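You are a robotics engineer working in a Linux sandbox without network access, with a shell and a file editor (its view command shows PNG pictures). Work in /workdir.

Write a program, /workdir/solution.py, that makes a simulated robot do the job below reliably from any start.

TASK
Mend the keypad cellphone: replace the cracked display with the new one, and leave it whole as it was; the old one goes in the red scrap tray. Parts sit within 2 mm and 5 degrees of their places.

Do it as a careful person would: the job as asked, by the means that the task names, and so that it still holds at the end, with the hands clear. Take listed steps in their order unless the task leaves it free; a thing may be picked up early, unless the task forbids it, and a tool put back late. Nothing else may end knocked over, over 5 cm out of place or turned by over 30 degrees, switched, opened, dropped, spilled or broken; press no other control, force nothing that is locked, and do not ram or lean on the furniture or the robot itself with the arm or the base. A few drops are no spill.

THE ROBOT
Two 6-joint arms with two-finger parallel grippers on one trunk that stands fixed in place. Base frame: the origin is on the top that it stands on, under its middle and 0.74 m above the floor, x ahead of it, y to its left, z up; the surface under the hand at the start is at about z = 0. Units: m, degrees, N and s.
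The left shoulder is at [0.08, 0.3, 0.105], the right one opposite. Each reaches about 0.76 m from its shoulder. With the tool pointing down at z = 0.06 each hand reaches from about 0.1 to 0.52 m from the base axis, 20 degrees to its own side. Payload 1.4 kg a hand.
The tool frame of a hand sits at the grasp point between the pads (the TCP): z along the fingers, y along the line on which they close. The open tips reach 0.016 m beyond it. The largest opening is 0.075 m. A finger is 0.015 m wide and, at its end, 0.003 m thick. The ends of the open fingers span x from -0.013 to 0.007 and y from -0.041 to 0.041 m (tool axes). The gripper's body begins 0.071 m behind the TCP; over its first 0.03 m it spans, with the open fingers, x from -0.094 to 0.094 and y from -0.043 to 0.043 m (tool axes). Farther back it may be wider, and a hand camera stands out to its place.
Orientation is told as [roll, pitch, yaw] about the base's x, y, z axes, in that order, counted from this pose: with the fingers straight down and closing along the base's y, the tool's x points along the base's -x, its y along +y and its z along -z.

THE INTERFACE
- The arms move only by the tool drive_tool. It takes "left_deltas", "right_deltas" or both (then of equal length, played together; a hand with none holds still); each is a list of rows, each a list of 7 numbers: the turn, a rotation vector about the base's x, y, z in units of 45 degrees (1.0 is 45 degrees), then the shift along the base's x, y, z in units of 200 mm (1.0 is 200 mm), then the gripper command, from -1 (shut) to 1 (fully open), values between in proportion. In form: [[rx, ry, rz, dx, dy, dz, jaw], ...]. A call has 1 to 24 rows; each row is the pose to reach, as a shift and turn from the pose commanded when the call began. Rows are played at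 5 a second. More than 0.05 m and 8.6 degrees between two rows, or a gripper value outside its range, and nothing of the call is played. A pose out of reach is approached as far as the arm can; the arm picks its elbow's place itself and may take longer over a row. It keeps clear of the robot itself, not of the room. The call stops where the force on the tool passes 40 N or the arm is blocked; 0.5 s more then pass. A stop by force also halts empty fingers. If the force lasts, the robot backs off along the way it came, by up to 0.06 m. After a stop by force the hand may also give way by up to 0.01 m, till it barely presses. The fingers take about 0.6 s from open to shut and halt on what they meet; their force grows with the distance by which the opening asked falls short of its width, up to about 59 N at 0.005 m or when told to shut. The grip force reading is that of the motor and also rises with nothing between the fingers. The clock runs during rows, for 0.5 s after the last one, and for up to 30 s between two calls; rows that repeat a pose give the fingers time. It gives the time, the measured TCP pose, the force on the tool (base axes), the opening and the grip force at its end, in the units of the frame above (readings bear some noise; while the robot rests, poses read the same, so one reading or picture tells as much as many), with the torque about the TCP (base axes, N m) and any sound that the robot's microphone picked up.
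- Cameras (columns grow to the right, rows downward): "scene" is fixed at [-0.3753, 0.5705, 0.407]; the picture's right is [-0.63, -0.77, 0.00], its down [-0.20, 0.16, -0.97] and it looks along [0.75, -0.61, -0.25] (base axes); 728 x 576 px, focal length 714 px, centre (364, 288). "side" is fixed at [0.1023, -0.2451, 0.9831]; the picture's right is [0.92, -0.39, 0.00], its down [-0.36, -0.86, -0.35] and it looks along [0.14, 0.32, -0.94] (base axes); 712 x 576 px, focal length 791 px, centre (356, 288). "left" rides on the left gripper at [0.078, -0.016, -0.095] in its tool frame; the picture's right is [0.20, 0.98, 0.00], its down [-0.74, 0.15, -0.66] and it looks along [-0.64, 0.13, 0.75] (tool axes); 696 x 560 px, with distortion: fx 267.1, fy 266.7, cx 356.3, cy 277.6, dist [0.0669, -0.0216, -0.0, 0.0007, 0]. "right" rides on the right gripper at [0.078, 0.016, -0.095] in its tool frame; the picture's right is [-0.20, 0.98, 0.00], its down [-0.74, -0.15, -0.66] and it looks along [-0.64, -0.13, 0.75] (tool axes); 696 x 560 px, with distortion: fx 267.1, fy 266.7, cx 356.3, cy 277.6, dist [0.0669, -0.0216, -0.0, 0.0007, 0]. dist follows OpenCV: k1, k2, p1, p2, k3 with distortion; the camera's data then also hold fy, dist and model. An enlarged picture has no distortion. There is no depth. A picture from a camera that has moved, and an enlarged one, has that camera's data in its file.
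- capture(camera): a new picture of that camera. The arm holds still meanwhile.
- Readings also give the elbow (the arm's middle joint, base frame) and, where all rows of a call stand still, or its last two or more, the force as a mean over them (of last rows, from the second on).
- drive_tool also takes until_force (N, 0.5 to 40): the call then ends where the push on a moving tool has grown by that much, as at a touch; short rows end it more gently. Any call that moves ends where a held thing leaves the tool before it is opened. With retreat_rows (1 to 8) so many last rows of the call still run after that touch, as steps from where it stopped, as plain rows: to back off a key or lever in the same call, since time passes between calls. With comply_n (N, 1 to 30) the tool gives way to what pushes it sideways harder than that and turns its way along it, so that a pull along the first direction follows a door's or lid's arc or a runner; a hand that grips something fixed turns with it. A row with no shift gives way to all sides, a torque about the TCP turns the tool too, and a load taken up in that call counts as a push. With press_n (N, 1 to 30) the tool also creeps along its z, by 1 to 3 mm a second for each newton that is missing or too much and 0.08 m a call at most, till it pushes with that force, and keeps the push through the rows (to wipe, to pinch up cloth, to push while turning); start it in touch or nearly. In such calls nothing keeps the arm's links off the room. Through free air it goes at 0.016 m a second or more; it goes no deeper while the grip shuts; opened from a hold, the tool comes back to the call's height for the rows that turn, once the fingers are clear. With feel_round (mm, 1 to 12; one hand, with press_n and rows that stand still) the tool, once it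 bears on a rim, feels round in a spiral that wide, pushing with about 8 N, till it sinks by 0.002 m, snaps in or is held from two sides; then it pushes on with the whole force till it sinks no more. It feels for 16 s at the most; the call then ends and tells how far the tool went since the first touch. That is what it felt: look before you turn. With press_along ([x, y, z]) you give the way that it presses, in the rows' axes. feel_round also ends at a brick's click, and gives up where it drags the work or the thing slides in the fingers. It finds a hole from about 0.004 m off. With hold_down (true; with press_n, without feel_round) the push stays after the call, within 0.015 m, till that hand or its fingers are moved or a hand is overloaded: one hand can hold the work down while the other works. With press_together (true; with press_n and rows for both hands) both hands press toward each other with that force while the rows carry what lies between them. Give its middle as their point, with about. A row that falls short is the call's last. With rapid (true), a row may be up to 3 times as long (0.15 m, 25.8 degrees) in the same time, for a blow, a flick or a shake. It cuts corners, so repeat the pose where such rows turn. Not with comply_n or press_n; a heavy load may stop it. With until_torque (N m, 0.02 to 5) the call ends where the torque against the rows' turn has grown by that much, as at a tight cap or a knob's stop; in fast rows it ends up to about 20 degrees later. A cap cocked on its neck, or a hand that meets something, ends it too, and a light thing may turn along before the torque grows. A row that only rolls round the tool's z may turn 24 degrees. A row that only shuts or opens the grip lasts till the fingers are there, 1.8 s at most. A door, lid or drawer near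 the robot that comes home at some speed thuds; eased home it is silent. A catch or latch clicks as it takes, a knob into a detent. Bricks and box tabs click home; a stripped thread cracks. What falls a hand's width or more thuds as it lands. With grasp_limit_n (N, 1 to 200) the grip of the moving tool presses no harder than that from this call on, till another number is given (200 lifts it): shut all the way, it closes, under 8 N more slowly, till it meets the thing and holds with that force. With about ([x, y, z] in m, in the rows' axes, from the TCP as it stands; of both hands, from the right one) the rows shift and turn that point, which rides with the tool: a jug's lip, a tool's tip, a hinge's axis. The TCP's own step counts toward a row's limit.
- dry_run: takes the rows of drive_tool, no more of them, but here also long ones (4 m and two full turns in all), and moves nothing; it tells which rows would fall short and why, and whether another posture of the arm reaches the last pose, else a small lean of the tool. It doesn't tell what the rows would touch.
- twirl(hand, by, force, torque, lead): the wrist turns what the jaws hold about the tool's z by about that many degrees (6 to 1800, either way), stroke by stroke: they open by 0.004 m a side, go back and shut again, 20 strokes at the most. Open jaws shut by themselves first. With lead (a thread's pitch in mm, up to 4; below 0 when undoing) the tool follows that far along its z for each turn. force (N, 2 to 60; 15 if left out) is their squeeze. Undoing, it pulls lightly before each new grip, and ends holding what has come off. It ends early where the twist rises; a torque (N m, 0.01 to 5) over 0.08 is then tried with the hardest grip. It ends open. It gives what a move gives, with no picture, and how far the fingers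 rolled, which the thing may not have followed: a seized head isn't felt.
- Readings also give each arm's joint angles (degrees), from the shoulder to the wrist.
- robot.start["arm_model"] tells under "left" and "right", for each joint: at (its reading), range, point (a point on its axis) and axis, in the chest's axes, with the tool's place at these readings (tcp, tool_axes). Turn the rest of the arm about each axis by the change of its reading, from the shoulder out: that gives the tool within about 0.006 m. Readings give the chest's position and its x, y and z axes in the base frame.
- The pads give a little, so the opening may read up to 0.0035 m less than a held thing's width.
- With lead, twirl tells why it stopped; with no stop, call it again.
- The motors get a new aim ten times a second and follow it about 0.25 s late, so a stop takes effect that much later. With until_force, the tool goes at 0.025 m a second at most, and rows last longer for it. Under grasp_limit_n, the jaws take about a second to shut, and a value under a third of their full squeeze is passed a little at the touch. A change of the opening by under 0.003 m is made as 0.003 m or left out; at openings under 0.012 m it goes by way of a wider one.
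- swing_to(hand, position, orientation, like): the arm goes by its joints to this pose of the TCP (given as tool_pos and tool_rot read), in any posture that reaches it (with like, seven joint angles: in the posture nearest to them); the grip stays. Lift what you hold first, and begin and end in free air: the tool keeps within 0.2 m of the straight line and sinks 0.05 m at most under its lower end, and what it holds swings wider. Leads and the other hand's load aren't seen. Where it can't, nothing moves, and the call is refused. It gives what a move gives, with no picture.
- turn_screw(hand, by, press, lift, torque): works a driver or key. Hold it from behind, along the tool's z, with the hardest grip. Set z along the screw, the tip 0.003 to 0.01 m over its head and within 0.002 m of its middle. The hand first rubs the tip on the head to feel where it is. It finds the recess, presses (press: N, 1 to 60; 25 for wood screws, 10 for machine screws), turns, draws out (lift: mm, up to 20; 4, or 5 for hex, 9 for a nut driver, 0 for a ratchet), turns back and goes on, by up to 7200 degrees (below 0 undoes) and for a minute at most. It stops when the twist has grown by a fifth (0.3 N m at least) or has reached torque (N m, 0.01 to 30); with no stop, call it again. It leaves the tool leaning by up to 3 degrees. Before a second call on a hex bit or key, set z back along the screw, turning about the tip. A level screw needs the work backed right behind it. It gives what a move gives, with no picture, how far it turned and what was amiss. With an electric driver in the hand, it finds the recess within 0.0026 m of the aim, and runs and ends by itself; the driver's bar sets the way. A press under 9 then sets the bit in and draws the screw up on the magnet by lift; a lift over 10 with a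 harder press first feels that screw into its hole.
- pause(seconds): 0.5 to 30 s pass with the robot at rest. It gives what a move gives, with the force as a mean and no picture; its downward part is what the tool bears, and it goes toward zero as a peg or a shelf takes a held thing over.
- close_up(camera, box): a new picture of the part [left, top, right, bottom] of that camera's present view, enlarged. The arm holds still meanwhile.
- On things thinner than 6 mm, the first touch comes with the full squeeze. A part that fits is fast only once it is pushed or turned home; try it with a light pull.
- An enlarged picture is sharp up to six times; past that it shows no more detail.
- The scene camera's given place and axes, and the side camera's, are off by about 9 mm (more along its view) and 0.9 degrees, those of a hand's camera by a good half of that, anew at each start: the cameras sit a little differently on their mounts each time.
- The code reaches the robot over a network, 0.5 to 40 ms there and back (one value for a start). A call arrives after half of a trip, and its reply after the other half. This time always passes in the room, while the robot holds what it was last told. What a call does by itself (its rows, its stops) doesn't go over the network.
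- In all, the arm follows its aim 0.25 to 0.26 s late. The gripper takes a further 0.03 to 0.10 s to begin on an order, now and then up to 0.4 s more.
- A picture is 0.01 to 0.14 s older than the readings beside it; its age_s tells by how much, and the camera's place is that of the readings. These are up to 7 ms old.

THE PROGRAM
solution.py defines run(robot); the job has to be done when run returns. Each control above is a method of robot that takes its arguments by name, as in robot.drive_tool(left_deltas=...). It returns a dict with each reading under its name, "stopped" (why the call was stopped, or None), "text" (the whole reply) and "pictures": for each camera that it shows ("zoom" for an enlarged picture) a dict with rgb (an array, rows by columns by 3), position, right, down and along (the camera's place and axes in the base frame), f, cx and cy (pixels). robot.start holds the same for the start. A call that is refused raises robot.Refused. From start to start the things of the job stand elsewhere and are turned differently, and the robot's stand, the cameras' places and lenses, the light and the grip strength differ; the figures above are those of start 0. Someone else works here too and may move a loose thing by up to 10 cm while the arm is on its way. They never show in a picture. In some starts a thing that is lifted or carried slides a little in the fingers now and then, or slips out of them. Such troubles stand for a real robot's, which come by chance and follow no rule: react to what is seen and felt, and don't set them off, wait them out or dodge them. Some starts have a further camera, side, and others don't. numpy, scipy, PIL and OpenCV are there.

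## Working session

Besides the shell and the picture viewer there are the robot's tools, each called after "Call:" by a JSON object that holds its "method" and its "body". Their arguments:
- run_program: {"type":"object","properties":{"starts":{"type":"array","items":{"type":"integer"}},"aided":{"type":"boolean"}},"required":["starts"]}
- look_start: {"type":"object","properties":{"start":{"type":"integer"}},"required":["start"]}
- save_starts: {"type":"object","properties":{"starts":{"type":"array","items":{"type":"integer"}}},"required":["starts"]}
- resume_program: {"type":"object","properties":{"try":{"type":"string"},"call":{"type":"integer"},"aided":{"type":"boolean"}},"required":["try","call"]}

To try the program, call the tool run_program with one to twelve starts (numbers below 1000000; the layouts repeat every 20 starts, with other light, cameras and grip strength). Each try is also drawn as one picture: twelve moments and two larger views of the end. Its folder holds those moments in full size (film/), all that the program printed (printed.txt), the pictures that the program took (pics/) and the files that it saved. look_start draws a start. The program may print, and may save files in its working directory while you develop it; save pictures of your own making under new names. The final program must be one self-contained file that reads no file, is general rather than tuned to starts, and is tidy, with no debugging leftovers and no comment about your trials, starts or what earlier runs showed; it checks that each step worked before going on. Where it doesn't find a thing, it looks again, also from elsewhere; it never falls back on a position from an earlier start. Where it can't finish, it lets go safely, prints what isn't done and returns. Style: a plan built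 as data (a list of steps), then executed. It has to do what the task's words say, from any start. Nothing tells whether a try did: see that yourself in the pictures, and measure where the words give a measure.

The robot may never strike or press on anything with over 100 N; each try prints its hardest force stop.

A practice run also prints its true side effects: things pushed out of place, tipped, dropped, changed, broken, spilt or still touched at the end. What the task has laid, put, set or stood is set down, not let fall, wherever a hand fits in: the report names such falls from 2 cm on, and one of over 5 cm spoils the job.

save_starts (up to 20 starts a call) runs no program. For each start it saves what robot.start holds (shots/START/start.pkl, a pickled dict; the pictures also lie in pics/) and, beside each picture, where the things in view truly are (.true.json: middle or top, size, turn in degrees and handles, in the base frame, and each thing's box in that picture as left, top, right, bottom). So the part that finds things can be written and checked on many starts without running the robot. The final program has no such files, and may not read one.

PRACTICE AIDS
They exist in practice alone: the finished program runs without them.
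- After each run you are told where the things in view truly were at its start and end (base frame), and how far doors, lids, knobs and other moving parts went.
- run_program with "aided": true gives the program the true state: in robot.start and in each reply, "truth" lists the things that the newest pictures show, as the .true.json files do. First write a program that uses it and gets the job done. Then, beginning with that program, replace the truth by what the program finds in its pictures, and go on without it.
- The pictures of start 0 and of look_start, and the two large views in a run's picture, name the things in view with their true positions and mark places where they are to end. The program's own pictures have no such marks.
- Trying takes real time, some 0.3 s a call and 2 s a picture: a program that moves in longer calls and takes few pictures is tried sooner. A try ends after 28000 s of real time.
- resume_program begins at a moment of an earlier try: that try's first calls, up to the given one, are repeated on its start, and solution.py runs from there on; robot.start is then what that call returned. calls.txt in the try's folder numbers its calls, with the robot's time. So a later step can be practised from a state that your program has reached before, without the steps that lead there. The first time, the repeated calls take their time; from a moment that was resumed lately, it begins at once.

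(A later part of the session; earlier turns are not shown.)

```bash
cd /workdir; cat src/d_arm.py
```

```text
# ------------------------------------------------------------------------------------------- arms

TIPS = 16  # from the grasp point to the ends of the fingers
WIDE = 75
UP = np.array([0, 0, 1, 0, 0, 0])
# Rows of (height, roll) by which the tool comes down on a pose.  They free each joint and stop it
# from the same side every time, so that its friction always leaves about the same lag.
SWING = ((6, 0.75), (10, 1.5), (10, 1.5), (8, 0.75), (6, 0), (4, 0), (2.5, 0), (1, 0), (0, 0), (0, 0))
PLAY = np.array([0.9, 0.9, 1.5, 0.3, 0.3, 0.3])  # misses under this are partly chance


class Chain:
    """Kinematics of one arm, from the robot's own description of it."""

    def __init__(self, model, chest):
        live = [i for i, axis in enumerate(model["axis"]) if any(axis)]
        self.zero, axes, points, self.range = (np.array(model[key])[live] for key in ("at", "axis", "point", "range"))
        self.axes = axes / norm(axes, axis=1)[:, None]
        self.points = (points + chest) * 1000
        self.tool = rigid(model["tool_axes"], np.add(model["tcp"], chest) * 1000)

    @property
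    def foot(self):
        return self.points[0, :2]

    def forward(self, joints):
        """The tool's frame and its change per degree of each joint."""
        frame, axes, points = np.eye(4), [], []
        for axis, point, angle in zip(self.axes, self.points, joints - self.zero):
            axes.append(frame[:3, :3] @ axis)
            points.append(apply(frame, point))
            link = np.eye(4)
            link[:3, :3] = cv2.Rodrigues(axis * np.radians(angle))[0]
            link[:3, 3] = point - link[:3, :3] @ point
            frame = frame @ link
        frame = frame @ self.tool
        sweep = np.radians(np.cross(axes, frame[:3, 3] - points))
        return frame, np.c_[sweep, axes].T

    def polar(self, frame):
        """Bearing, radius and height of a frame about the arm's foot, and its roll, pitch and yaw there."""
        x, y = frame[:2, 3] - self.foot
        bearing = np.degrees(np.arctan2(y, x))
        yaw, pitch, roll = Rotation.from_matrix((pose(yaw=-bearing) @ frame)[:3, :3]).as_euler("zyx", degrees=True)
        return np.array([bearing, np.hypot(x, y), frame[2, 3], roll, pitch, yaw])

    def frame(self, bearing, radius, z, roll=0, pitch=0, yaw=0):
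        return pose(*self.foot, yaw=bearing) @ pose(radius, 0, z, roll=roll) @ pose(pitch=pitch) @ pose(yaw=yaw)

    def tilted(self, frame, turn):
        """A frame turned in its place by a rotation vector whose axes swing with the arm."""
        axis = apply(pose(yaw=self.polar(frame)[0]), turn)
        return twist(np.r_[frame[:3, 3], axis]) @ pose(*-frame[:3, 3]) @ frame

    def reaches(self, goal, margin):
        """Whether the tool can take a pose in which it points about downward."""
        bearing, *_, yaw = self.polar(goal @ DOWN)
        joints = np.array([bearing, 15, 100, 65, 90, yaw])
        joints[[0, 5]] *= np.sign(self.axes[[0, 5], 2])
        for _ in range(25):
            frame, slope = self.forward(joints)
            step = np.linalg.solve(slope, offset(goal, frame))
            joints = joints + step / max(1, abs(step).max() / 20)
            if abs(step).max() < 0.01:
                return all((joints > self.range[:, 0] + margin) & (joints < self.range[:, 1] - margin))
        return False

    def leaned(self, goal):
        """The goal, with the tool leaning outward by as much as it takes to reach it."""
        place = self.polar(goal @ DOWN)
        for lean in range(35):
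            leaning = self.frame(*place - (0, 0, 0, 0, lean, 0)) @ DOWN
            if self.reaches(leaning, margin=1):
                return leaning
        raise Trouble("a place is out of the arm's reach")


class Arm:
    """An arm with its gripper and its camera, and the part that it holds."""

    def __init__(self, robot, side):
        self.robot, self.side = robot, side
        self.chain = Chain(robot.start["arm_model"][side], robot.start["chest position"])
        self.outward = np.sign(self.chain.foot[1])
        self.opening, self.part, self.hold, self.sounds = WIDE, None, None, ""
        self.shift, self.tilt = np.zeros((2, 3))  # what has to be added to its readings
        self.read(robot.start)
        picture = robot.start["pictures"][side]
        self.lens = {key: picture[key] for key in ("f", "cx", "cy", "dist")}
        self.size = np.array(picture["rgb"].shape[1::-1])
        camera = rigid([picture[axis] for axis in ("right", "down", "along")], np.multiply(picture["position"], 1000))
        self.mount = inv(self.tool) @ camera

    def read(self, reply):
        self.reading = pose(*np.multiply(reply[self.side + "_tool_pos"], 1000), *reply[self.side + "_tool_rot"]) @ DOWN
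        self.gap = reply[self.side + "_finger_gap"] * 1000
        self.sounds += "".join(line for line in reply["text"].splitlines() if "heard" in line)

    def corrected(self, reading):
        return pose(*self.shift) @ self.chain.tilted(reading, self.tilt)

    def as_read(self, frame):
        return self.chain.tilted(pose(*-self.shift) @ frame, -self.tilt)

    @property
    def tool(self):
        return self.corrected(self.reading)

    def level(self, frame):
        """Correct the readings by the frame of a thing that stands on the bench, and return it corrected."""
        seen = inv(self.tool) @ frame
        turn = np.degrees(np.cross(frame[:3, 2], (0, 0, 1)))
        self.tilt = self.tilt + apply(pose(yaw=-self.polar(self.tool)[0]), turn)
        self.shift = self.shift - (0, 0, (self.tool @ seen)[2, 3])
        return self.tool @ seen

    def polar(self, frame):
        """The bearing and the radius of a frame about the arm's foot."""
        return self.chain.polar(self.as_read(frame))[:2]

    def reaches(self, goal, margin=4):
        return self.chain.reaches(self.as_read(goal), margin)

    def radial(self):
        """The level direction from the arm's foot to the tool."""
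        return pose(yaw=self.polar(self.tool)[0])[:3, 0]

    def drive(self, motions, **options):
        """Play shifts and turns, each counted from the present aim; tell why the call was stopped, if it was."""
        rows = [[*(motion[3:] / 45), *(motion[:3] / 200), 2 * self.opening / WIDE - 1] for motion in motions]
        reply = self.robot.drive_tool(**{self.side + "_deltas": np.array(rows).tolist()}, **options)
        self.read(reply)
        if self.part and self.gap < self.part.size[1] - 6:
            part, self.part = self.part, None
            part.frame = on_bench(self.tool @ self.hold)
            raise Lost(part, "slipped from the fingers")
        return reply["stopped"]

    def glide(self, motions):
        """Play motions that should meet nothing."""
        stopped = self.drive(motions)
        if stopped:
            raise Trouble(f"the {self.side} arm was {stopped}")

    def move(self, goal):
        """Go through free air, swinging about the foot."""
        start, end = (self.chain.polar(frame @ DOWN) for frame in (self.reading, self.chain.leaned(self.as_read(goal))))
        sweep = np.radians(abs(end[0] - start[0])) * max(start[1], end[1])
        turn = norm([*(end - start)[3:5], (end - start)[[0, 5]].sum()])
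        count = int(max(np.hypot(sweep, norm((end - start)[1:3])) / 22, turn / 5, 2)) + 1
        shares = np.r_[np.linspace(0, 1, count + 1), 1, 1]
        path = [self.chain.frame(*start + (end - start) * share ** 2 * (3 - 2 * share)) @ DOWN for share in shares]
        for first in range(0, len(path) - 1, 24):
            self.glide([offset(frame, path[first]) for frame in path[first + 1:first + 25]])

    def approach(self, goal):
        """Come down on a pose nearby, as exactly as the arm can."""
        miss = offset(self.chain.leaned(self.as_read(goal)), self.reading)
        if norm(miss[:3]) > 25 or norm(miss[3:]) > 6:
            raise Trouble(f"the {self.side} hand is far from its goal")
        miss *= 1 - 0.5 / (1 + (miss / PLAY) ** 2)
        self.glide([miss + np.r_[0, 0, height, roll * self.radial()] for height, roll in SWING])

    def lift(self, height):
        """Raise the hand straight up; friction would swing it outward as it starts."""
        goal, inward = pose(z=height) @ self.tool, -1.5 * self.radial()
        self.drive([UP * height * share + np.r_[inward * min(5 * share, 1), 0, 0, 0]
                    for share in (0.06, 0.12, 0.25, 0.4, 0.6, 0.85, 1)])
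        if self.tool[2, 3] < goal[2, 3] - 6:  # it was stopped, or had been pressing down
            self.move(goal)

    def touch(self, depth, force=5):
        """Sink until something bears the hand; tell whether it does."""
        start, step = self.tool, -UP * min(depth, 25) / 20
        for _ in range(8):
            before = self.tool
            stopped = self.drive([step * row for row in range(1, 21)], until_force=force)
            if stopped and before[2, 3] - self.tool[2, 3] < 1.5:
                return True
            if not stopped and start[2, 3] - self.tool[2, 3] > depth - 3:
                break
        return False

    @property
    def cruising_height(self):
        """High enough to clear what is on the bench; a part is carried no higher than that."""
        return 66 if self.part else 80

    def rise(self):
        if self.tool[2, 3] < self.cruising_height - 3:
            self.move(pose(z=self.cruising_height - self.tool[2, 3]) @ self.tool)

    def travel(self, goal):
        """Go to a pose, or to above it if it is low."""
        self.rise()
        self.move(pose(z=max(self.cruising_height - goal[2, 3], 0)) @ goal)

    def overlook(self, bearing, radius=270):
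        """Go to where the camera looks down on the bench and across it."""
        self.travel(self.corrected(self.chain.frame(bearing, radius, 130, yaw=-60 * self.outward) @ DOWN))

    def park(self):
        if self.outward * self.polar(self.tool)[0] < 0 or self.tool[2, 3] < 110:
            self.overlook(10 * self.outward)

    def jaws(self, opening, **options):
        self.opening = opening
        self.drive(np.zeros((3, 6)), **options)

    def look(self, points=None):
        """A picture of the hand's camera: enlarged to these points, or else whole."""
        if points is None:
            picture = self.robot.capture(camera=self.side)["pictures"][self.side]
        else:
            local = apply(inv(self.tool @ self.mount), points)
            rays = local[:, :2] / np.maximum(local[:, 2:], 10)
            rays *= 1 + self.lens["dist"][0] * np.minimum((rays ** 2).sum(1, keepdims=True), 1)
            pixels = rays * self.lens["f"] + (self.lens["cx"], self.lens["cy"])
            low = np.clip(pixels.min(0), 0, self.size - 60)
            corners = [int(edge) for edge in (*low, *np.clip(pixels.max(0), low + 60, self.size))]
            picture = self.robot.close_up(camera=self.side, box=corners)["pictures"]["zoom"]
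        return View(picture, self.tool @ self.mount, gripper(round(self.gap, 1)).placed(self.tool))

    def calibrate(self):
        """Find how the camera sits on the hand, from a picture of the open fingers."""
        for bearing, radius in ((0, 270), (-15, 230), (15, 200)):
            self.move(self.chain.frame(bearing * self.outward, radius, 130) @ DOWN)
            view = self.look(apply(self.tool, cuboid((40, 110, 50), 4) - (5, 0, 32)))
            view.blinds = Shape()
            fit = view.track(gripper(round(self.gap, 1)), self.tool, (6, 6, 6, 0.4, 0.4, 0.4), within=9)
            if fit.share > 0.8:
                self.mount = inv(fit.frame) @ view.camera
                return
        raise Trouble(f"the {self.side} camera does not show the fingers clearly")
```

```bash
cd /workdir; cat src/e_things.py; cat src/a_geometry.py
```

```text
# ----------------------------------------------------------------------------------------- things

@dataclass(eq=False)
class Thing:
    """Something on the bench; its frame is in the middle of its underside, as last seen."""
    name: str
    shape: Shape
    size: tuple
    frame: np.ndarray = None
    symmetric: bool = False  # it looks the same after a half turn
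    sure: float = 0.72  # the share of its edges by which it is known from afar

    def note(self, frame):
        turned = self.symmetric and self.frame is not None and abs(wrap(heading(frame) - heading(self.frame))) > 90
        self.frame = frame @ HALF_TURN if turned else frame


@dataclass(eq=False)
class Part(Thing):
    """A part of the phone, which is held across its width."""
    seat: np.ndarray = None  # its frame in the phone
    tips: tuple = None  # how low and how high above its underside the fingers may end
    room: tuple = (7, 12)  # how much wider than the part the fingers open to take it, and to leave it
    squeeze: float = 200
    guides: float = 5.3  # how far above its seat it meets what guides it
    hollow: float = 0  # how far it sinks over the ribs
    clicks: bool = False

    def grip(self, turn=0, lean=0):
        """The tool's frame in the part's; it is high, because the hand sinks a little as it shuts."""
        return pose(z=self.tips[1] - 0.9, pitch=lean, yaw=turn) @ pose(z=TIPS) @ DOWN

    def grips(self):
        """Every grip, the upright ones first; the others gain some reach."""
        return [self.grip(turn, lean) for lean in (0, 4, -4, 8, -8, 12, -12) for turn in (0, 180)]


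def phone_parts():
    """The parts in the phone, from the shell upward, and the new display."""
    screen = dict(size=(44, 35, 3.9), seat=pose(18, 0, 23), tips=(-1.4, 2.3), squeeze=20, guides=2.3)
    return [
        Part("cracked display", display(new=False), room=(6, 10), **screen),
        Part("board", board(), (107.7, 42.7, 2.7), seat=pose(z=27), tips=(-3.5, -0.4), room=(3.8, 12), squeeze=20,
             guides=3.7),
        Part("chassis", chassis(), (112, 47, 12.6), seat=pose(z=24.1), tips=(0.3, 4), guides=3.7, clicks=True),
        Part("battery", battery(), (53, 34, 5.3), seat=pose(2.5, 0, 31.2), tips=(-1, 3)),
        Part("back cover", cover(), (113, 48, 7.2), seat=pose(z=31.2), tips=(0.3, 3.8), hollow=6, clicks=True),
    ], Part("new display", display(new=True), room=(6, 3.3), **screen)


def clearance(frame, size, other, other_size):
    """The gap between the ground plans of two boxes, along the axis that parts them most."""
    gaps = []
    for first, first_size, second, second_size in ((frame, size, other, other_size), (other, other_size, frame, size)):
        corners = apply(inv(first) @ second, cuboid(second_size))[:, :2]
        gaps += [*np.maximum(corners.min(0), -corners.max(0)) - np.divide(first_size[:2], 2)]
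    return max(gaps)


"""Replace the cracked display of a keypad phone that lies face down in a vice.

Lengths are in millimetres and angles in degrees.  Each hand finds things with its own camera, by
fitting edge models to its pictures, and looks again as it comes near, because the arm's readings
are off by an amount that changes with its posture.  The left hand works on the phone; what it
cannot reach is passed to or from the right hand by way of the bench.
"""
import contextlib
import copy
import functools
import itertools
from dataclasses import dataclass

import cv2
import numpy as np
from scipy.spatial import ConvexHull
from scipy.spatial.transform import Rotation

norm = np.linalg.norm


class Trouble(Exception):
    """A step did not have the effect that it should."""


class Lost(Trouble):
    """A thing is not where it should be."""

    def __init__(self, thing, how="is not where it was"):
        super().__init__(f"the {thing.name} {how}")
        self.thing = thing


# ---------------------------------------------------------------------------------- rigid motions

def pose(x=0.0, y=0.0, z=0.0, roll=0.0, pitch=0.0, yaw=0.0):
    frame = np.eye(4)
    frame[:3, :3] = Rotation.from_euler("xyz", [roll, pitch, yaw], degrees=True).as_matrix()
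    frame[:3, 3] = x, y, z
    return frame


def inv(frame):
    return np.linalg.inv(frame)


def apply(frame, points):
    return np.asarray(points, float) @ frame[:3, :3].T + frame[:3, 3]


def twist(motion):
    """The frame for a shift and a rotation vector."""
    frame = np.eye(4)
    frame[:3, :3] = Rotation.from_rotvec(motion[3:], degrees=True).as_matrix()
    frame[:3, 3] = motion[:3]
    return frame


def offset(goal, now=np.eye(4)):
    """The shift and rotation vector, in the outer axes, that take one frame to another."""
    turn = Rotation.from_matrix(goal[:3, :3] @ now[:3, :3].T).as_rotvec(degrees=True)
    return np.r_[goal[:3, 3] - now[:3, 3], turn]


def rigid(axes, origin):
    """The frame with these (rounded) axes."""
    frame = np.eye(4)
    frame[:3, :3] = Rotation.from_matrix(np.transpose(axes)).as_matrix()
    frame[:3, 3] = origin
    return frame


def heading(frame):
    return np.degrees(np.arctan2(frame[1, 0], frame[0, 0]))


def on_bench(frame):
    return pose(*frame[:2, 3], yaw=heading(frame))


def wrap(angle):
    return (angle + 180) % 360 - 180


DOWN = pose(pitch=180)  # the tool's axes when it points down with no yaw
HALF_TURN = pose(yaw=180)
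```

```bash
cd /workdir; sed -n 1,420p src/f_job.py
```

```text
# ----------------------------------------------------------------------------------------- skills

# How far a thing may be from where it is expected: shifts along and turns about its axes.
ROUGH, CLOSE = (10, 10, 10, 4, 4, 8), (3, 3, 3, 1.5, 1.5, 2)
SEEN = 0.5  # the share of its edges by which a thing is known where it is expected
BEARINGS = {"left": (5, -25, -55, -75, 35, 60), "right": (5, 30, 55, 75, -20)}


class Repair:
    """The arms, what is known of the bench, and the skills that the plan is made of."""

    def __init__(self, robot):
        self.troubles = Trouble, robot.Refused
        self.arms = self.left, self.right = Arm(robot, "left"), Arm(robot, "right")
        inside, self.new = phone_parts()
        self.parts = {part.name: part for part in (*inside, self.new)}
        self.phone = Thing("phone", vice(), (188, 88, 40), sure=0.6)
        self.assemble(inside)
        self.ribs = Thing("ribbed rest", ribbed_rest(), (150, 220, RIB_TOP), symmetric=True)
        self.tray = Thing("scrap tray", scrap_tray(), (130, 100, 25), symmetric=True)
        self.stand = Thing("spare part's rest", spare_rest(), (80, 70, 16), symmetric=True)
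        self.fixtures = [self.phone, self.ribs, self.tray, self.stand]

    def assemble(self, parts):
        """Keep which parts are in the phone, and what it looks like with them."""
        self.inside = parts
        self.phone.shape = sum((part.shape.placed(part.seat) for part in parts), vice())

    def use(self, arm):
        """Clear the bench for one arm."""
        for other in self.arms:
            if other is not arm:
                other.park()
        return arm

    def holder(self, part):
        return next((arm for arm in self.arms if arm.part is part), None)

    # Looking

    def view(self, arm, thing, margin):
        """A close view of a thing; it also tells anew how the hand holds its part."""
        points = apply(thing.frame, cuboid(thing.size, margin))
        if not arm.part:
            return arm.look(points)
        held = arm.tool @ arm.hold
        view = arm.look(np.r_[points, apply(held, cuboid(arm.part.size, 6))])
        fit = view.search(arm.part.shape, held, 12, CLOSE, count=2)
        if fit.share < SEEN:
            raise Lost(arm.part, "is not seen in the hand")
        arm.hold = inv(arm.tool) @ fit.frame
        return view.behind(arm.part.shape.placed(fit.frame))

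    def note(self, arm, thing, fit):
        """Keep where a thing was seen; a fixture also shows the arm where the bench is."""
        thing.note(arm.level(fit.frame) if thing in self.fixtures and fit.share > thing.sure else fit.frame)

    def sight(self, arm, thing, span=0):
        """Note where a thing is that lies within a span of where it was."""
        view = self.view(arm, thing, span + 5)
        if span:
            fit = view.search(thing.shape, thing.frame, span, ROUGH, turn=15 if thing in self.fixtures else 180)
        else:
            fit = view.track(thing.shape, thing.frame, CLOSE)
        if fit.share < SEEN or fit.count < 20:
            raise Lost(thing)
        self.note(arm, thing, fit)

    def spot(self, arm, thing):
        """The best fit of a thing in a whole picture, checked in an enlarged one."""
        whole, bench = arm.look(), on_bench(arm.tool @ DOWN)
        heights = (0,) if thing in self.fixtures else (0, 14, 28)
        fit = max((whole.search(thing.shape, bench @ pose(z=z), 200, ROUGH) for z in heights), key=lambda fit: fit.merit)
        if fit.share > 0.25:
            fit = arm.look(apply(fit.frame, cuboid(thing.size, 20))).search(thing.shape, fit.frame, 15, ROUGH)
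        return fit if -35 < fit.frame[2, 3] < 60 and fit.frame[2, 2] > 0.87 and fit.count > 40 else Fit(None, 0, 0)

    def find(self, thing, arms, first=()):
        """Look for a thing from one viewpoint after another, until it shows itself clearly."""
        sightings = []
        for arm, bearing in (*first, *((arm, bearing) for arm in arms for bearing in BEARINGS[arm.side])):
            self.use(arm).overlook(bearing)
            sightings.append((arm, self.spot(arm, thing)))
            if sightings[-1][1].share > thing.sure:
                break
        arm, fit = max(sightings, key=lambda sighting: sighting[1].share)
        if fit.share < thing.sure - 0.08:
            raise Trouble(f"the {thing.name} is not found")
        self.note(arm, thing, fit)

    def find_again(self, thing):
        """Look for a thing around where it was, and then over the whole bench."""
        near = min(self.arms, key=lambda arm: norm(arm.tool[:2, 3] - thing.frame[:2, 3]))
        bearings = near.polar(thing.frame)[0] + np.array([0, -25, 25])
        self.find(thing, self.arms, [(near, bearing) for bearing in bearings if near.outward * bearing > -80])

    def calibrate(self):
        for arm in self.arms:
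            arm.calibrate()

    def inspect(self, arm, thing, span):
        """Look at a thing from as near above it as the hand can get."""
        bearing, radius = arm.polar(thing.frame)
        self.use(arm).overlook(bearing, min(radius, 410))
        self.sight(arm, thing, span)

    def survey(self):
        """Find the fixtures, and bring the arms' readings into line at one that both can see."""
        left, right = self.arms
        self.find(self.tray, [right])
        self.find(self.stand, [right])
        self.inspect(right, self.stand, span=40)
        as_right_reads = self.stand.frame[:3, 3]
        self.find(self.ribs, [left])
        self.find(self.phone, [left])
        self.inspect(left, self.stand, span=80)
        shift = self.stand.frame[:3, 3] - as_right_reads
        right.shift, self.tray.frame = right.shift + shift, pose(*shift) @ self.tray.frame
        self.new.frame = self.stand.frame @ pose(z=PEDESTAL_TOP)
        with contextlib.suppress(Lost):  # if it is gone, it is looked for when it is needed
            self.sight(left, self.new, span=20)

    # Places

    def clear(self, part, spot, gap):
        """Whether there is room for a part and the fingers beside it, short of the leaflet and off the mast."""
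        room = (part.size[0], part.size[1] + 30, 0)
        corners = apply(spot, cuboid(room))
        loose = [other for other in self.parts.values() if other is not part and other not in self.inside]
        return (corners[:, 0].max() < self.phone.frame[0, 3] + 50 and corners[:, 0].min() > 100
                and norm(spot[:2, 3]) > 170
                and all(clearance(spot, room, thing.frame, thing.size) > gap for thing in self.fixtures + loose))

    @staticmethod
    def handy(arm, tool):
        return arm.polar(tool)[1] > 170 and arm.reaches(pose(z=25) @ tool, margin=8)

    def suits(self, part, arm, grip, headroom=6):
        """Whether a hand can work with a grip; the left must reach the seat, its camera over the keypad end."""
        misses = [offset(grip @ pose(z=TIPS), part.grip(turn) @ pose(z=TIPS))
                  for turn in ((0,) if arm is self.left else (0, 180))]
        return (any((abs(miss) < (6, 4, 4, 6, 16, 6)).all() for miss in misses)
                and (arm is self.right or arm.reaches(pose(z=headroom) @ self.phone.frame @ part.seat @ grip)))

    def good_grips(self, part, arm):
        grips = [grip for grip in part.grips() if self.suits(part, arm, grip, headroom=20)]
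        if not grips:
            raise Trouble("the phone is out of reach")
        return grips

    def free_spot(self, giver, taker):
        """A clear place on the bench where one hand can lay its part and the other can take it.

        The middle of the bench is best kept for passing parts from hand to hand.
        """
        part, yaw, grips = giver.part, heading(self.phone.frame), self.good_grips(giver.part, taker)[:2]
        middle = np.mean([giver.chain.foot, taker.chain.foot], 0) + (200, 0)
        spots = [(norm(middle - (x, y)) + abs(turn) / 3, x, y, turn) for x in range(120, 400, 10)
                 for y in range(-560, 570, 10) for turn in (0, 45, -45, 90, -90, 135, -135, 180)]
        for gap, (_, x, y, turn) in itertools.product((18, 8), sorted(spots)):
            spot = pose(x, y, yaw=yaw + turn)
            if (self.clear(part, spot, gap) and self.handy(giver, spot @ inv(giver.hold))
                    and any(self.handy(taker, spot @ grip) for grip in grips)):
                return spot
        raise Trouble(f"there is no free place for the {part.name}")

    # Taking

    def close_in(self, arm, thing, tool, height):
        """Bring the hand to a height above a pose in a thing's frame, looking on the way."""
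        self.use(arm).travel(thing.frame @ tool)
        self.sight(arm, thing, span=60)
        if not arm.reaches(thing.frame @ tool):
            raise Trouble(f"the {thing.name} is out of the {arm.side} hand's reach")
        arm.travel(thing.frame @ tool)
        arm.move(thing.frame @ pose(z=height) @ tool)
        self.sight(arm, thing, span=10)

    def grasp(self, arm, part, grip, thing, place):
        """Shut the fingers on a part that lies at a place in a thing's frame."""
        self.use(arm).rise()
        opening = arm.opening = part.size[1] + part.room[0]

        def miss():
            return offset(inv(thing.frame @ place) @ arm.tool @ pose(z=TIPS), grip @ pose(z=TIPS))

        self.close_in(arm, thing, place @ grip, 16)
        height = 6
        for _ in range(24):
            arm.approach(thing.frame @ place @ pose(z=height) @ grip)
            self.sight(arm, thing)
            x, y, z, *turn = miss()
            if abs(x) > 1.5 or abs(y) > part.room[0] / 4 or norm(turn) > 1.3:
                continue
            height = 0
            if abs(z) > 0.9:
                continue
            arm.jaws(0, grasp_limit_n=part.squeeze)
            good = abs(arm.gap + 1 - part.size[1]) < 1.5 and miss()[2] > part.tips[0] - part.tips[1] + 0.9
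            empty = arm.gap < part.size[1] - 6
            if good or empty:
                part.frame = thing.frame @ place
                self.assemble([other for other in self.inside if other is not part])
            if good:
                arm.part, arm.hold = part, inv(arm.tool) @ part.frame
                return
            arm.jaws(opening)
            if empty:
                raise Lost(part, "was not between the fingers")
        raise Trouble(f"the {part.name} cannot be gripped well")

    def lift(self, arm):
        arm.lift(16)
        arm.part.frame = arm.tool @ arm.hold
        self.view(arm, arm.part, 6)

    def take_out(self, part):
        self.grasp(self.left, part, self.good_grips(part, self.left)[0], self.phone, part.seat)
        self.lift(self.left)

    def pick_up(self, part, wanted):
        """Take a part from where it lies: with the wanted hand and grip if that can be, or else with any."""
        ways = [(wanted, grip) for grip in self.good_grips(part, wanted)]
        ways += [(arm, grip) for grip in part.grips() for arm in sorted(self.arms, key=lambda arm: arm.polar(part.frame)[1])]
        for arm, grip in ways:
            if arm.reaches(pose(z=16) @ part.frame @ grip, margin=5):
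                self.grasp(arm, part, grip, part, np.eye(4))
                return self.lift(arm)
        raise Trouble(f"the {part.name} lies out of reach")

    def obtain(self, part, wanted):
        """Get a part into a hand, from wherever it is."""
        for _ in range(8):
            holder = self.holder(part)
            if holder is wanted and self.suits(part, holder, inv(holder.hold)):
                return
            if holder:
                self.lay(holder, wanted)
            elif part in self.inside:
                self.take_out(part)
            else:
                self.pick_up(part, wanted)
        raise Trouble(f"the {part.name} cannot be brought to the {wanted.side} hand")

    # Leaving

    @staticmethod
    def release(arm, room):
        part, arm.part = arm.part, None
        part.frame = arm.tool @ arm.hold
        arm.jaws(part.size[1] + room)
        arm.lift(18)

    def set_down(self, arm):
        part = arm.part
        if not arm.touch(70):
            raise Trouble(f"the {part.name} meets nothing to stand on")
        arm.glide([2 * UP] * 2)  # the fingers would drag what they press on
        self.release(arm, 12)
        self.sight(arm, part, span=10)

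    def lay(self, arm, taker):
        """Lay the held part on the bench, within a hand's reach."""
        tool = self.free_spot(arm, taker) @ inv(arm.hold)
        self.use(arm).travel(tool)
        arm.move(pose(z=15) @ tool)
        self.set_down(arm)

    def lay_on(self, arm, support, place):
        """Lay the held part at a place in the frame of a support."""
        self.close_in(arm, support, place @ inv(arm.hold), 30)
        arm.move(support.frame @ pose(z=8) @ place @ inv(arm.hold))
        support.shape.solids += arm.part.shape.placed(place).solids  # from now on it hides some of the support
        self.set_down(arm)

    def put_aside(self, part, rank=None):
        """Lay a part on the row of ribs with this rank from the farthest, or else on the bench."""
        arm = self.left
        self.obtain(part, arm)
        if rank is not None:
            row = sorted(RIB_ROWS, key=lambda y: -arm.polar(self.ribs.frame @ pose(y=y))[1])[rank]
            for yaw in (0, 180):
                place = pose(0, row, RIB_TOP - part.hollow, yaw=yaw)
                if self.handy(arm, self.ribs.frame @ place @ inv(arm.hold)):
                    return self.lay_on(arm, self.ribs, place)
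        self.lay(arm, arm)

    def in_tray(self, part):
        if part in self.inside or self.holder(part):
            return False
        x, y, z = apply(inv(self.tray.frame), part.frame[:3, 3])
        return abs(x) < 50 and abs(y) < 38 and z < 15

    def discard(self, part):
        if self.in_tray(part):
            return
        places = [pose(x, y, TRAY_FLOOR, yaw=yaw) for x, y in ((0, 0), *slab(50, 20)) for yaw in (0, 180)]

        def within_reach(arm, grip):
            return [place for place in places if self.handy(arm, self.tray.frame @ place @ grip)]

        arm = self.left if within_reach(self.left, part.grip()) else self.right
        self.obtain(part, arm)
        self.lay_on(arm, self.tray, (within_reach(arm, inv(arm.hold)) or places)[0])
        if not self.in_tray(part):
            raise Trouble(f"the {part.name} is not in the tray")

    # Fitting

    def misfit(self, part):
        """How far the ends of the held part are to the side of its seat, and how far it is above it."""
        self.sight(self.left, self.phone)
        x, y, z, _, _, yaw = offset(inv(self.phone.frame @ part.seat) @ self.left.tool @ self.left.hold)
        return np.hypot(x, abs(y) + np.radians(abs(yaw)) * part.size[0] / 3), z

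    def guide_in(self, part):
        """Line the held part up over its seat and lower it, again and again until its guides take it."""
        arm, phone = self.left, self.phone
        self.close_in(arm, phone, part.seat @ inv(arm.hold), part.guides + 10)
        touches = 0
        for attempt in range(30):
            if not self.suits(part, arm, inv(arm.hold)):
                raise Trouble(f"the {part.name} has shifted in the fingers")
            arm.approach(phone.frame @ pose(z=part.guides + 1.5) @ part.seat @ inv(arm.hold))
            aside, height = self.misfit(part)
            if aside < 0.6 + 0.03 * attempt:
                arm.touch(height + 6)
                if self.misfit(part)[1] < (0.55 + 0.08 * touches) * part.guides:  # the fingers may bear first
                    return
                touches += 1
        raise Trouble(f"the {part.name} does not go into its seat")

    def seated(self, part):
        """Whether a part that has been let go lies in its seat."""
        view = self.view(self.left, self.phone, 5)
        fit = view.track(part.shape, self.phone.frame @ part.seat, CLOSE)
        base = view.behind(part.shape.placed(fit.frame)).track(self.phone.shape, self.phone.frame, CLOSE)
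        if min(fit.share, base.share) < SEEN:
            raise Lost(part)
        part.frame, self.phone.frame = fit.frame, base.frame
        corners = cuboid(part.size)[::2]
        off = apply(inv(base.frame @ part.seat) @ fit.frame, corners) - corners
        return norm(off[:, :2], axis=1).max() < 1.8 and off[:, 2].max() < 0.7 * part.guides

    def put_in(self, part):
        arm = self.left
        self.obtain(part, arm)
        self.guide_in(part)
        arm.sounds = ""
        if part.clicks:
            arm.drive(np.zeros((15, 6)), press_n=25, press_along=[0, 0, -1])
        self.release(arm, part.room[1])
        if not self.seated(part):
            raise Trouble(f"the {part.name} is not in its seat")
        if part.clicks and arm.sounds.rfind("snap") <= arm.sounds.rfind("pop"):
            raise Trouble(f"the {part.name} did not click home")
        self.assemble([*self.inside, part])

    # Ending

    def withdraw(self):
        for arm in self.arms:
            arm.park()

    def recover(self, trouble):
        """Get the hands off the bench, and look for what went missing."""
        for arm in self.arms:
            arm.rise()
        if isinstance(trouble, Lost):
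            holder = self.holder(trouble.thing)
            if holder:
                self.lay(holder, holder)
            else:
                self.find_again(trouble.thing)

    def carry_out(self, skill, *details):
        """Do a step, starting it afresh when something goes wrong; give the last trouble if it stays undone."""
        trouble = None
        for _ in range(7):
            try:
                if trouble:
                    self.recover(trouble)
                getattr(self, skill)(*(self.parts.get(detail, detail) for detail in details))
                return None
            except self.troubles as caught:
                trouble = caught
        return trouble

    def give_up(self):
        """Put down what is held, on a free place or else where it is, and get the hands clear."""
        for arm in self.arms:
            for put_down in (functools.partial(self.lay, taker=arm), self.set_down):
                with contextlib.suppress(*self.troubles):
                    if arm.part:
                        put_down(arm)
        with contextlib.suppress(*self.troubles):
            self.withdraw()


PLAN = [
    ("calibrate",),
    ("survey",),
    ("put_aside", "back cover", 0),
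    ("put_aside", "battery", 2),
    ("put_aside", "chassis"),
    ("put_aside", "board", 1),
    ("discard", "cracked display"),
    ("put_in", "new display"),
    ("put_in", "board"),
    ("put_in", "chassis"),
    ("put_in", "battery"),
    ("put_in", "back cover"),
    ("withdraw",),
]


def run(robot):
    repair = Repair(robot)
    for done, step in enumerate(PLAN):
        trouble = repair.carry_out(*step)
```

```bash
cd /workdir; sed -n 420,430p src/f_job.py; cat src/c_vision.py; cat src/b_shapes.py
```

```text
        trouble = repair.carry_out(*step)
        if trouble:
            repair.give_up()
            print(f"Stopped: {trouble}. Not done:", ", ".join(" ".join(rest[:2]) for rest in PLAN[done:]))
            return
    print("The new display is in, the phone is whole again, and the cracked display lies in the scrap tray.")
# ----------------------------------------------------------------------------------------- vision

SCATTER = np.r_[np.zeros((1, 6)), np.random.default_rng(0).normal(size=(39, 6))]


@dataclass
class Fit:
    """Where a shape was seen, the share of its edge points that met an edge, and how many were in view.

    The share is low if the shape's mark is missing: that tells the two displays apart.
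    """
    frame: np.ndarray
    share: float
    count: int

    @property
    def merit(self):
        return self.share * self.count / (self.count + 30)


class View:
    """A picture of a hand's camera, with the camera's frame and the gripper that is in the way."""

    def __init__(self, picture, camera, blinds=None):
        rgb, self.focal = picture["rgb"], picture["f"]
        self.centre = np.array([picture["cx"], picture["cy"]]) - 0.5
        if picture.get("dist") is not None:
            ideal = np.array([[self.focal, 0, self.centre[0]], [0, self.focal, self.centre[1]], [0, 0, 1]])
            lens = ideal.copy()
            lens[1, 1] = picture["fy"]
            maps = cv2.initUndistortRectifyMap(lens, np.array(picture["dist"]), None, ideal, rgb.shape[1::-1], cv2.CV_32F)
            rgb = cv2.remap(rgb, *maps, cv2.INTER_LINEAR, borderMode=cv2.BORDER_REPLICATE)
        self.log = cv2.GaussianBlur(np.log(rgb.astype(np.float32) + 12), (0, 0), 0.7)
        self.size = np.array(rgb.shape[1::-1])
        self.camera, self.eye, self.blinds = camera, camera[:3, 3], blinds or Shape()

    def behind(self, shape):
        """The same view, with one more shape in the way."""
        view = copy.copy(self)
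        view.blinds = self.blinds + shape
        return view

    def project(self, points):
        local = apply(inv(self.camera), points)
        return local[..., :2] / np.maximum(local[..., 2:], 1) * self.focal + self.centre

    def scale(self, frame):
        """Pixels to the millimetre at a frame's origin."""
        return self.focal / max(apply(inv(self.camera), frame[:3, 3])[2], 50)

    def visible(self, shape, frame):
        """The indices of the shape's edge points that the picture should show."""
        eye, points = apply(inv(frame), self.eye), apply(frame, shape.points)
        pixels = self.project(points)
        shown = shape.facing * ((eye - shape.points) * shape.outward).sum(1) >= 0
        shown &= ((pixels > 4) & (pixels < self.size - 5)).all(1)
        shown &= ~shape.hides(eye, shape.points, -0.25) & ~self.blinds.hides(self.eye, points, 0.8)
        return np.flatnonzero(shown)

    def edges(self, shape, frame, shown, reach, count=4):
        """For each shown point: its normal in the picture, and the distances and weights of the edges along it."""
        points = shape.points[shown]
        pixels = self.project(apply(frame, points))
        along = self.project(apply(frame, points + 0.1 * shape.along[shown])) - pixels
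        along /= norm(along, axis=1)[:, None] + 1e-9
        normal = along[:, ::-1] * (-1, 1)
        outward = self.project(apply(frame, points + 0.1 * shape.outward[shown])) - pixels
        normal *= np.where((outward * normal).sum(1) < 0, -1, 1)[:, None]

        steps = np.arange(-reach - 1, reach + 1.1, 0.5)
        line = pixels[:, None] + steps[:, None] * normal[:, None]
        profile = sum(self.sample(self.log, line + aside * along[:, None]) for aside in (-1.5, 0, 1.5)) / 3
        change, tone = profile[:, :-2] - profile[:, 2:], shape.tone[shown]
        strength = np.where((tone == ANY)[:, None], norm(change, axis=2), (change * TONES[tone][:, None]).sum(2))
        before, here, after = strength[:, :-2], strength[:, 1:-1], strength[:, 2:]
        peaks = here * ((here >= before) & (here > after) & (here > 0.04))
        places = steps[2:-2] + (peaks > 0) * 0.25 * (before - after) / np.minimum(before - 2 * here + after, -1e-9)
        best = np.arange(len(shown))[:, None], np.argsort(-peaks)[:, :count]
        return normal, places[best], np.minimum(peaks[best] / 0.12, 1)

    @staticmethod
    def sample(image, pixels):
        return cv2.remap(image, pixels.astype(np.float32), None, cv2.INTER_LINEAR, borderMode=cv2.BORDER_REPLICATE)

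    def track(self, shape, guess, spread, within=4.0):
        """Refine a frame that is right to within so many millimetres, from many starts at once.

        The spread tells how far the shape is expected to be shifted along and turned about its axes.
        """
        middle = pose(*shape.points.mean(0))
        frame, stiffness, scale = guess @ middle, 1 / np.square(spread), self.scale(guess @ middle)
        for reach, starts in zip(np.geomspace(max(1.4 * within * scale, 4), 2, 4), (40, 20, 10, 1)):
            shown = self.visible(shape, frame @ inv(middle))
            if len(shown) < 8:
                return Fit(guess, 0, len(shown))
            normal, places, weight = self.edges(shape, frame @ inv(middle), shown, round(reach))
            arms, seen = shape.points[shown] - middle[:3, 3], inv(self.camera) @ frame
            local = apply(seen, arms)
            sideways = (local[:, :2] * normal).sum(1) / local[:, 2]
            pull = (np.c_[normal, -sideways] * self.focal / local[:, 2:]) @ seen[:3, :3]
            slope = np.c_[pull, np.radians(np.cross(arms, pull))]
            squares = (slope[:, :, None] * slope[:, None]).reshape(-1, 36)
            drift = offset(inv(guess @ middle) @ frame)
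            motions = SCATTER[:starts] * np.divide(spread, spread[0]) * reach / scale / 3
            for width in np.geomspace(reach / 3, max(0.5, reach / 10), 7):
                miss = (motions @ slope.T)[..., None] - places
                match = 1 / (1 + (miss / width) ** 2)
                trust = weight * (match / width) ** 2
                motions = motions - np.linalg.solve(
                    (trust.sum(2) @ squares).reshape(-1, 6, 6) + np.diag(stiffness),
                    ((trust * miss).sum(2) @ slope + stiffness * (drift + motions))[..., None])[..., 0]
            best = np.argmax((weight * match).max(2).sum(1) - (drift + motions) ** 2 @ stiffness)
            frame = frame @ twist(motions[best])
        met = ((weight > 0) & (abs(miss[best]) < max(0.8, 0.25 * scale))).any(1)
        mark = met[shape.tone[shown] == shape.mark]
        return Fit(frame @ inv(middle), min(met.mean(), 2 * (mark.sum() + 1) / (len(mark) + 1)), len(shown))

    def candidates(self, shape, plane, span, turns, cell, count):
        """Likely frames of a shape that lies on a plane, within span of the plane's origin."""
        shown = np.flatnonzero((shape.facing == NEAR) | ~shape.hides(np.array([0, 0, 1e3]), shape.points, -0.25))
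        shown = shown[np.linspace(0, len(shown) - 1, min(len(shown), 160)).astype(int)]
        inner, border = int(span / cell), int(norm(shape.points[:, :2], axis=1).max() / cell) + 2
        ticks = np.arange(-inner - border, inner + border + 1) * cell
        smooth = cv2.GaussianBlur(self.log, (0, 0), 0.4 * cell * self.scale(plane))

        @functools.cache
        def gradients(z):
            pixels = self.project(apply(plane, np.stack(np.meshgrid(ticks, ticks, z), -1)[:, :, 0]))
            flat = self.sample(smooth, pixels)
            inside = ((pixels > 2) & (pixels < self.size - 3)).all(2)[..., None]
            return [cv2.Sobel(flat, -1, *axis, scale=0.25) * inside for axis in ((1, 0), (0, 1))]

        @functools.cache
        def response(z, tone, sector):
            gx, gy = gradients(z)
            cos, sin = np.cos(sector * np.pi / 12), np.sin(sector * np.pi / 12)
            across, along = -cos * gx - sin * gy, norm(cos * gy - sin * gx, axis=2)
            strength = norm(across, axis=2) if tone == ANY else across @ TONES[tone]
            return cv2.dilate(np.clip((strength - 1.5 * along) / 0.15, 0, 1).astype(np.float32), np.ones((3, 3)))

        scores = np.zeros((len(turns), 2 * inner + 1, 2 * inner + 1), np.float32)
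        for score, turn in zip(scores, turns):
            spin = pose(yaw=turn)
            points, outward = apply(spin, shape.points[shown]), apply(spin, shape.outward[shown])
            sectors = np.round(np.arctan2(outward[:, 1], outward[:, 0]) * 12 / np.pi).astype(int) % 24
            for (x, y, z), tone, sector in zip(points, shape.tone[shown], sectors):
                column, row = border + round(x / cell), border + round(y / cell)
                score += response(2 * cell * round(z / (2 * cell)), tone, sector)[
                    row:row + 2 * inner + 1, column:column + 2 * inner + 1]
            score[:] = cv2.blur(score, (3, 3))
        for _ in range(count):
            turn, row, column = np.unravel_index(scores.argmax(), scores.shape)
            yield plane @ pose((column - inner) * cell, (row - inner) * cell, yaw=turns[turn])
            alike = abs(wrap(np.subtract(turns, turns[turn]))) < 20
            scores[alike, max(row - 3, 0):row + 4, max(column - 3, 0):column + 4] = 0

    def search(self, shape, plane, span, spread, turn=180, count=4):
        """The best fit of a shape that lies near a plane's origin: within a span and a turn of it, perhaps aslant."""
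        cell = np.clip(span / 40, 1.5, 3)
        frames = [plane, *self.candidates(shape, plane, span, np.arange(-turn, turn, 5), cell, count)]
        best = max((self.track(shape, frame, spread, 2.5 * cell) for frame in frames), key=lambda fit: fit.merit)
        changes = [np.eye(4), HALF_TURN]
        if best.share < 0.8:
            changes += [pose(roll=12), pose(roll=-12), pose(pitch=12), pose(pitch=-12)]
        return max(best, *(self.track(shape, best.frame @ change, spread) for change in changes), key=lambda fit: fit.merit)


# ----------------------------------------------------------------------------------------- shapes

# How the logarithm of (red, green, blue) changes on entering an outline; ANY stands for any change.
ANY, LIGHT, DARK, RED, GREEN, BLUE, YELLOW = range(7)
TONES = np.array([(0, 0, 0), (0.58, 0.58, 0.58), (-0.58, -0.58, -0.58), (1, -0.5, -0.5),
                  (-0.8, 1, -0.2), (-1, 0.3, 0.7), (0.6, 0.4, -1)])
# An edge is sharp from everywhere, or only where the wall at it faces toward or away from the eye.
ALWAYS, NEAR, FAR = 0, 1, -1
RIB_ROWS, RIB_TOP, PEDESTAL_TOP, TRAY_FLOOR = (-75, 0, 75), 12, 12, 4


def box(x0, x1, y0, y1, radius=0, facets=4):
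    """A rectangle, anticlockwise from its corner at (x1, y1)."""
    corners = np.array([(x1, y1), (x0, y1), (x0, y0), (x1, y0)], float)
    if not radius:
        return corners
    centres = corners - radius * np.array([(1, 1), (-1, 1), (-1, -1), (1, -1)])
    angles = np.radians(90 * np.arange(4)[:, None] + np.linspace(0, 90, facets + 1))
    return (centres[:, None] + radius * np.stack([np.cos(angles), np.sin(angles)], -1)).reshape(-1, 2)


def slab(length, width, radius=0, facets=4):
    return box(-length / 2, length / 2, -width / 2, width / 2, radius, facets)


def cuboid(size, margin=0):
    """The corners of a box that stands on the origin, widened by a margin."""
    return np.array([(x, y, z) for x, y in slab(size[0] + 2 * margin, size[1] + 2 * margin) for z in (0, size[2])])


def disc(x, y, radius, facets=16):
    angles = np.arange(facets) * 2 * np.pi / facets
    return np.c_[x + radius * np.cos(angles), y + radius * np.sin(angles)]


class Shape:
    """Points on the edges of a rigid thing, and the convex solids by which it hides things."""

    def __init__(self):
        self.points, self.along, self.outward = np.zeros((3, 0, 3))
        self.tone, self.facing = np.zeros((2, 0), int)
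        self.solids = []
        self.mark = None  # the tone of the edges by which it is told from its like

    def segment(self, start, end, outward, tone, count, facing=ALWAYS):
        start, run = np.array(start, float), np.subtract(end, start)
        self.points = np.r_[self.points, start + run * (np.arange(count)[:, None] + 0.5) / count]
        self.along = np.r_[self.along, [run / norm(run)] * count]
        self.outward = np.r_[self.outward, [outward] * count]
        self.tone = np.r_[self.tone, [tone] * count]
        self.facing = np.r_[self.facing, [facing] * count]
        return self

    def edge(self, outline, z, tone, facing=ALWAYS, step=2.0, sides=None):
        """Add a level outline, or the listed sides of it."""
        for side in range(len(outline)) if sides is None else sides:
            start, end = np.array(outline[side]), np.array(outline[(side + 1) % len(outline)])
            length = norm(end - start)
            dx, dy = (end - start) / length
            self.segment((*start, z), (*end, z), (dy, -dx, 0), tone, max(1, round(length / step)), facing)
        return self

    def hull(self, corners):
        self.solids.append(np.unique(ConvexHull(corners).equations.round(5), axis=0))
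        return self

    def solid(self, outline, bottom, top):
        return self.hull([(x, y, z) for x, y in outline for z in (bottom, top)])

    def block(self, outline, bottom, top, tone, step=2.0, sides=None):
        """Add a solid with upright walls, and its silhouette."""
        self.edge(outline, bottom, tone, NEAR, step, sides).edge(outline, top, tone, FAR, step, sides)
        return self.solid(outline, bottom, top)

    def placed(self, frame):
        shape = copy.copy(self)
        shape.points = apply(frame, self.points)
        shape.along, shape.outward = self.along @ frame[:3, :3].T, self.outward @ frame[:3, :3].T
        shape.solids = [faces @ inv(frame) for faces in self.solids]
        return shape

    def __add__(self, other):
        shape = Shape()
        for name in ("points", "along", "outward", "tone", "facing"):
            setattr(shape, name, np.r_[getattr(self, name), getattr(other, name)])
        shape.solids = self.solids + other.solids
        return shape

    def hides(self, eye, points, margin):
        """Which points lie behind the solids, grown by the margin, as seen from the eye."""
        hidden = np.zeros(len(points), bool)
        for faces in self.solids:
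            rate = (points - eye) @ faces[:, :3].T + 1e-9
            crossing = (margin - faces[:, :3] @ eye - faces[:, 3]) / rate
            enters = np.where(rate < 0, crossing, 0).max(1, initial=0)
            hidden |= enters < np.where(rate > 0, crossing, 1).min(1, initial=1)
        return hidden


@functools.lru_cache
def gripper(gap):
    """The fingers and the body of a hand, in its tool's frame."""
    shape = Shape()
    for side in (1, -1):
        def at(x, out, z):
            return x, side * (gap / 2 + out), z

        def section(z, back, thickness):
            return [at(x, out, z) for x in (6.5, back) for out in (0, thickness)]

        shape.segment(at(6.5, 2.91, 14), at(6.5, 6.85, -8), (0, side, 0), DARK, 14)
        shape.segment(at(6.5, 8.5, -14), at(6.5, 15, -29.5), (0, side, 0), DARK, 10)
        shape.segment(at(5, 0, 15.3), at(-4, 0, 15.3), (0, -side, 0), DARK, 8, NEAR)
        shape.segment(at(-5.94, 0, 14), at(-23.5, 0.3, -6), (0, -side, 0), DARK, 12, NEAR)
        shape.segment(at(6, 1.1, 16), at(6, 2, 16), (0, 0, 1), DARK, 4)
        shape.hull(section(16, -5, 2.7) + section(-11, -29, 6.6))
        shape.hull(section(-11, -29, 6.6) + section(-50, -80, 22))
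    return shape.solid(box(-90, 10, -65, 65), -110, -50)


def vice():
    """The vice with the phone's front shell in it; x runs from the keypad to the camera end."""
    plate, jaw, rim = box(-93.4, 94.2, -44.1, 43.6), box(-70, -56, -13.1, 12.75), slab(112.1, 47.1, 9)
    shape = Shape().edge(plate, 4.8, LIGHT, NEAR, step=2.5).edge(plate, 4.8, ANY, FAR, step=2.5)
    for x, y in itertools.product((-86, 86), (-36, 36)):
        shape.edge(disc(x, y, 3.85, 12), 7, LIGHT, NEAR).edge(disc(x, y, 3.85, 12), 7, ANY, FAR)
    shape.edge(box(-70, -56, -12.5, 12.2), 23.1, LIGHT, NEAR, step=1.2).edge(jaw, 23.1, BLUE, FAR, step=1.2)
    shape.edge(jaw, 6.8, DARK, NEAR, step=1, sides=[1])
    shape.edge(box(56, 69.5, -12.9, 12.6), 23.1, BLUE, FAR, sides=(0, 2, 3))
    shape.edge(rim, 23.65, DARK, FAR).edge(rim, 22, ANY, NEAR)
    shape.edge(box(-50, -8, -18, 18, 3), 23.9, LIGHT, step=1.5, sides=(4, 9, 14, 19))
    for x, y in itertools.product(np.arange(-45.5, -13, 8), (-11.5, 0, 11.5)):
        shape.edge(disc(x, y, 1.35, 6), 23.9, LIGHT)
    for x, y in itertools.product((-48, 48), (-14, 14)):
        shape.solid(disc(x, y, 3.5, 8), 23, 27)
    shape.solid(box(-70, -55, -13, 13), 6, 22.9).solid(box(55, 70, -13, 13), 6, 22.9)
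    return shape.solid(slab(100, 36), 6, 22).solid(box(74, 100, -11, 11), 6, 21).solid(slab(111.6, 46.6, 9), 22, 23)


def ribbed_rest():
    shape = Shape().block(slab(150, 220), 1.2, 3, BLUE, step=5)
    for x, y in itertools.product((-45, -15, 15, 45), RIB_ROWS):
        rib = box(x - 2.8, x + 2.8, y - 12.8, y + 12.8)
        shape.edge(rib, RIB_TOP, LIGHT, step=6).solid(rib, 3, RIB_TOP)
    return shape


def spare_rest():
    return Shape().block(slab(80, 70), 1.2, 3, BLUE, step=3)


def scrap_tray():
    return Shape().block(slab(130, 100, 8), 1, 24, RED, step=3)


def display(new):
    """The back of a display: a new one bears a green spot, the cracked one a red cross."""
    shape = Shape().edge(box(-21.9, 22.1, -17.6, 17.6), 3.8, ANY, FAR, step=1.5).solid(slab(44, 35), 0, 3.7)
    shape.edge(box(-22, -12, -11, 11), 3.8, YELLOW, step=1.2, sides=(0, 2, 3))
    shape.edge(box(-20.5, -17.4, -9.1, 9.1), 3.8, LIGHT, step=1.5)
    if new:
        shape.edge(disc(6.1, 2.05, 6.5, 24), 3.8, GREEN)
    else:
        for angle in (45, -45):
            shape += Shape().edge(slab(23, 1.5), 3.8, RED, sides=(0, 2)).placed(pose(5.15, 1, yaw=angle))
    shape.mark = GREEN if new else RED
    return shape


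def board():
    shape = Shape().edge(slab(107.1, 42.05, 7.5), 1, ANY).solid(slab(107, 42, 7.5), 0, 0.9)
    for shield in (box(5.95, 40.05, -15.05, 15.05), box(-30.1, -4.1, -9.05, 8.95)):
        shape.edge(shield, 2.75, LIGHT, step=1.5)
    shape.edge(box(-25.9, -10.2, -5.9, 5.85), 2.75, YELLOW, step=1.5)
    return shape.edge(disc(48, 14, 3.05), 1, LIGHT).edge(disc(-48, 14, 3.05), 1, LIGHT)


def chassis():
    body, rim = box(-56.1, 56.1, -23.35, 23.5, 9), box(-54.5, 54.3, -21.8, 21.8, 7.5, 2)
    shape = Shape().block(body, 0.25, 6.95, ANY, step=2.5).edge(body, 6.95, LIGHT, NEAR, step=2.5)
    for end in ([(-24.7, 21.8), *rim[3:9], (-24.7, -21.8)], [(29.2, -21.8), *rim[9:], *rim[:3], (29.2, 21.8)]):
        shape.edge(end, 12.1, ANY, FAR, step=2.5, sides=range(7)).edge(end, 12.1, LIGHT, NEAR, sides=range(7))
        shape.edge(end, 12.1, LIGHT, sides=[7]).solid(end, 7, 12.1)
    for x, y in itertools.product((-24.5, 19), (-22, 17.4)):
        shape.solid(box(x, x + 10, y, y + 4.6), 7, 12.1)
    shape.edge(box(-15.6, 20.5, -11, 11.1), 7.1, LIGHT, step=1.5)
    return shape.edge(disc(43.9, 8, 3.9), 12.7, DARK).edge(disc(39.9, -7.95, 5.9, 24), 12.7, DARK)


def battery():
    label = box(-26.1, 21.4, -16.9, 16.85)
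    shape = Shape().edge(label, 5.5, LIGHT, FAR, step=1.5, sides=(0, 1, 2)).edge(label, 5.5, LIGHT, step=1, sides=[3])
    shape.edge(box(-22.5, -13.5, -13.4, -4.4), 5.5, DARK, step=1, sides=(1, 2))
    for y in (5, 8, 11):
        shape.edge(box(23.65, 26.55, y - 0.9, y + 0.9), 5.5, YELLOW, step=1.5)
    return shape.solid(slab(53, 34), 0, 5.2)


def cover():
    body = slab(113.2, 47.7, 9.5)
    shape = Shape().edge(body, 6, RED, FAR, step=2.5).edge(body, 0, RED, NEAR, step=2.5, sides=(4, 14))
    shape.edge(box(-55.4, 55.5, -22.8, 23.2, 8.5), 6.95, ANY, NEAR, step=2.5).solid(body, 0, 6.2)
    for x in 34.6 + 2.2 * np.arange(5):
        shape.segment((x, -12, 7.35), (x, -4, 7.35), (-1, 0, 0), DARK, 3)
    return shape.edge(disc(43.6, 7.95, 4.8), 7.35, BLUE).edge(disc(43.6, 7.95, 3.5), 7.35, DARK)
```

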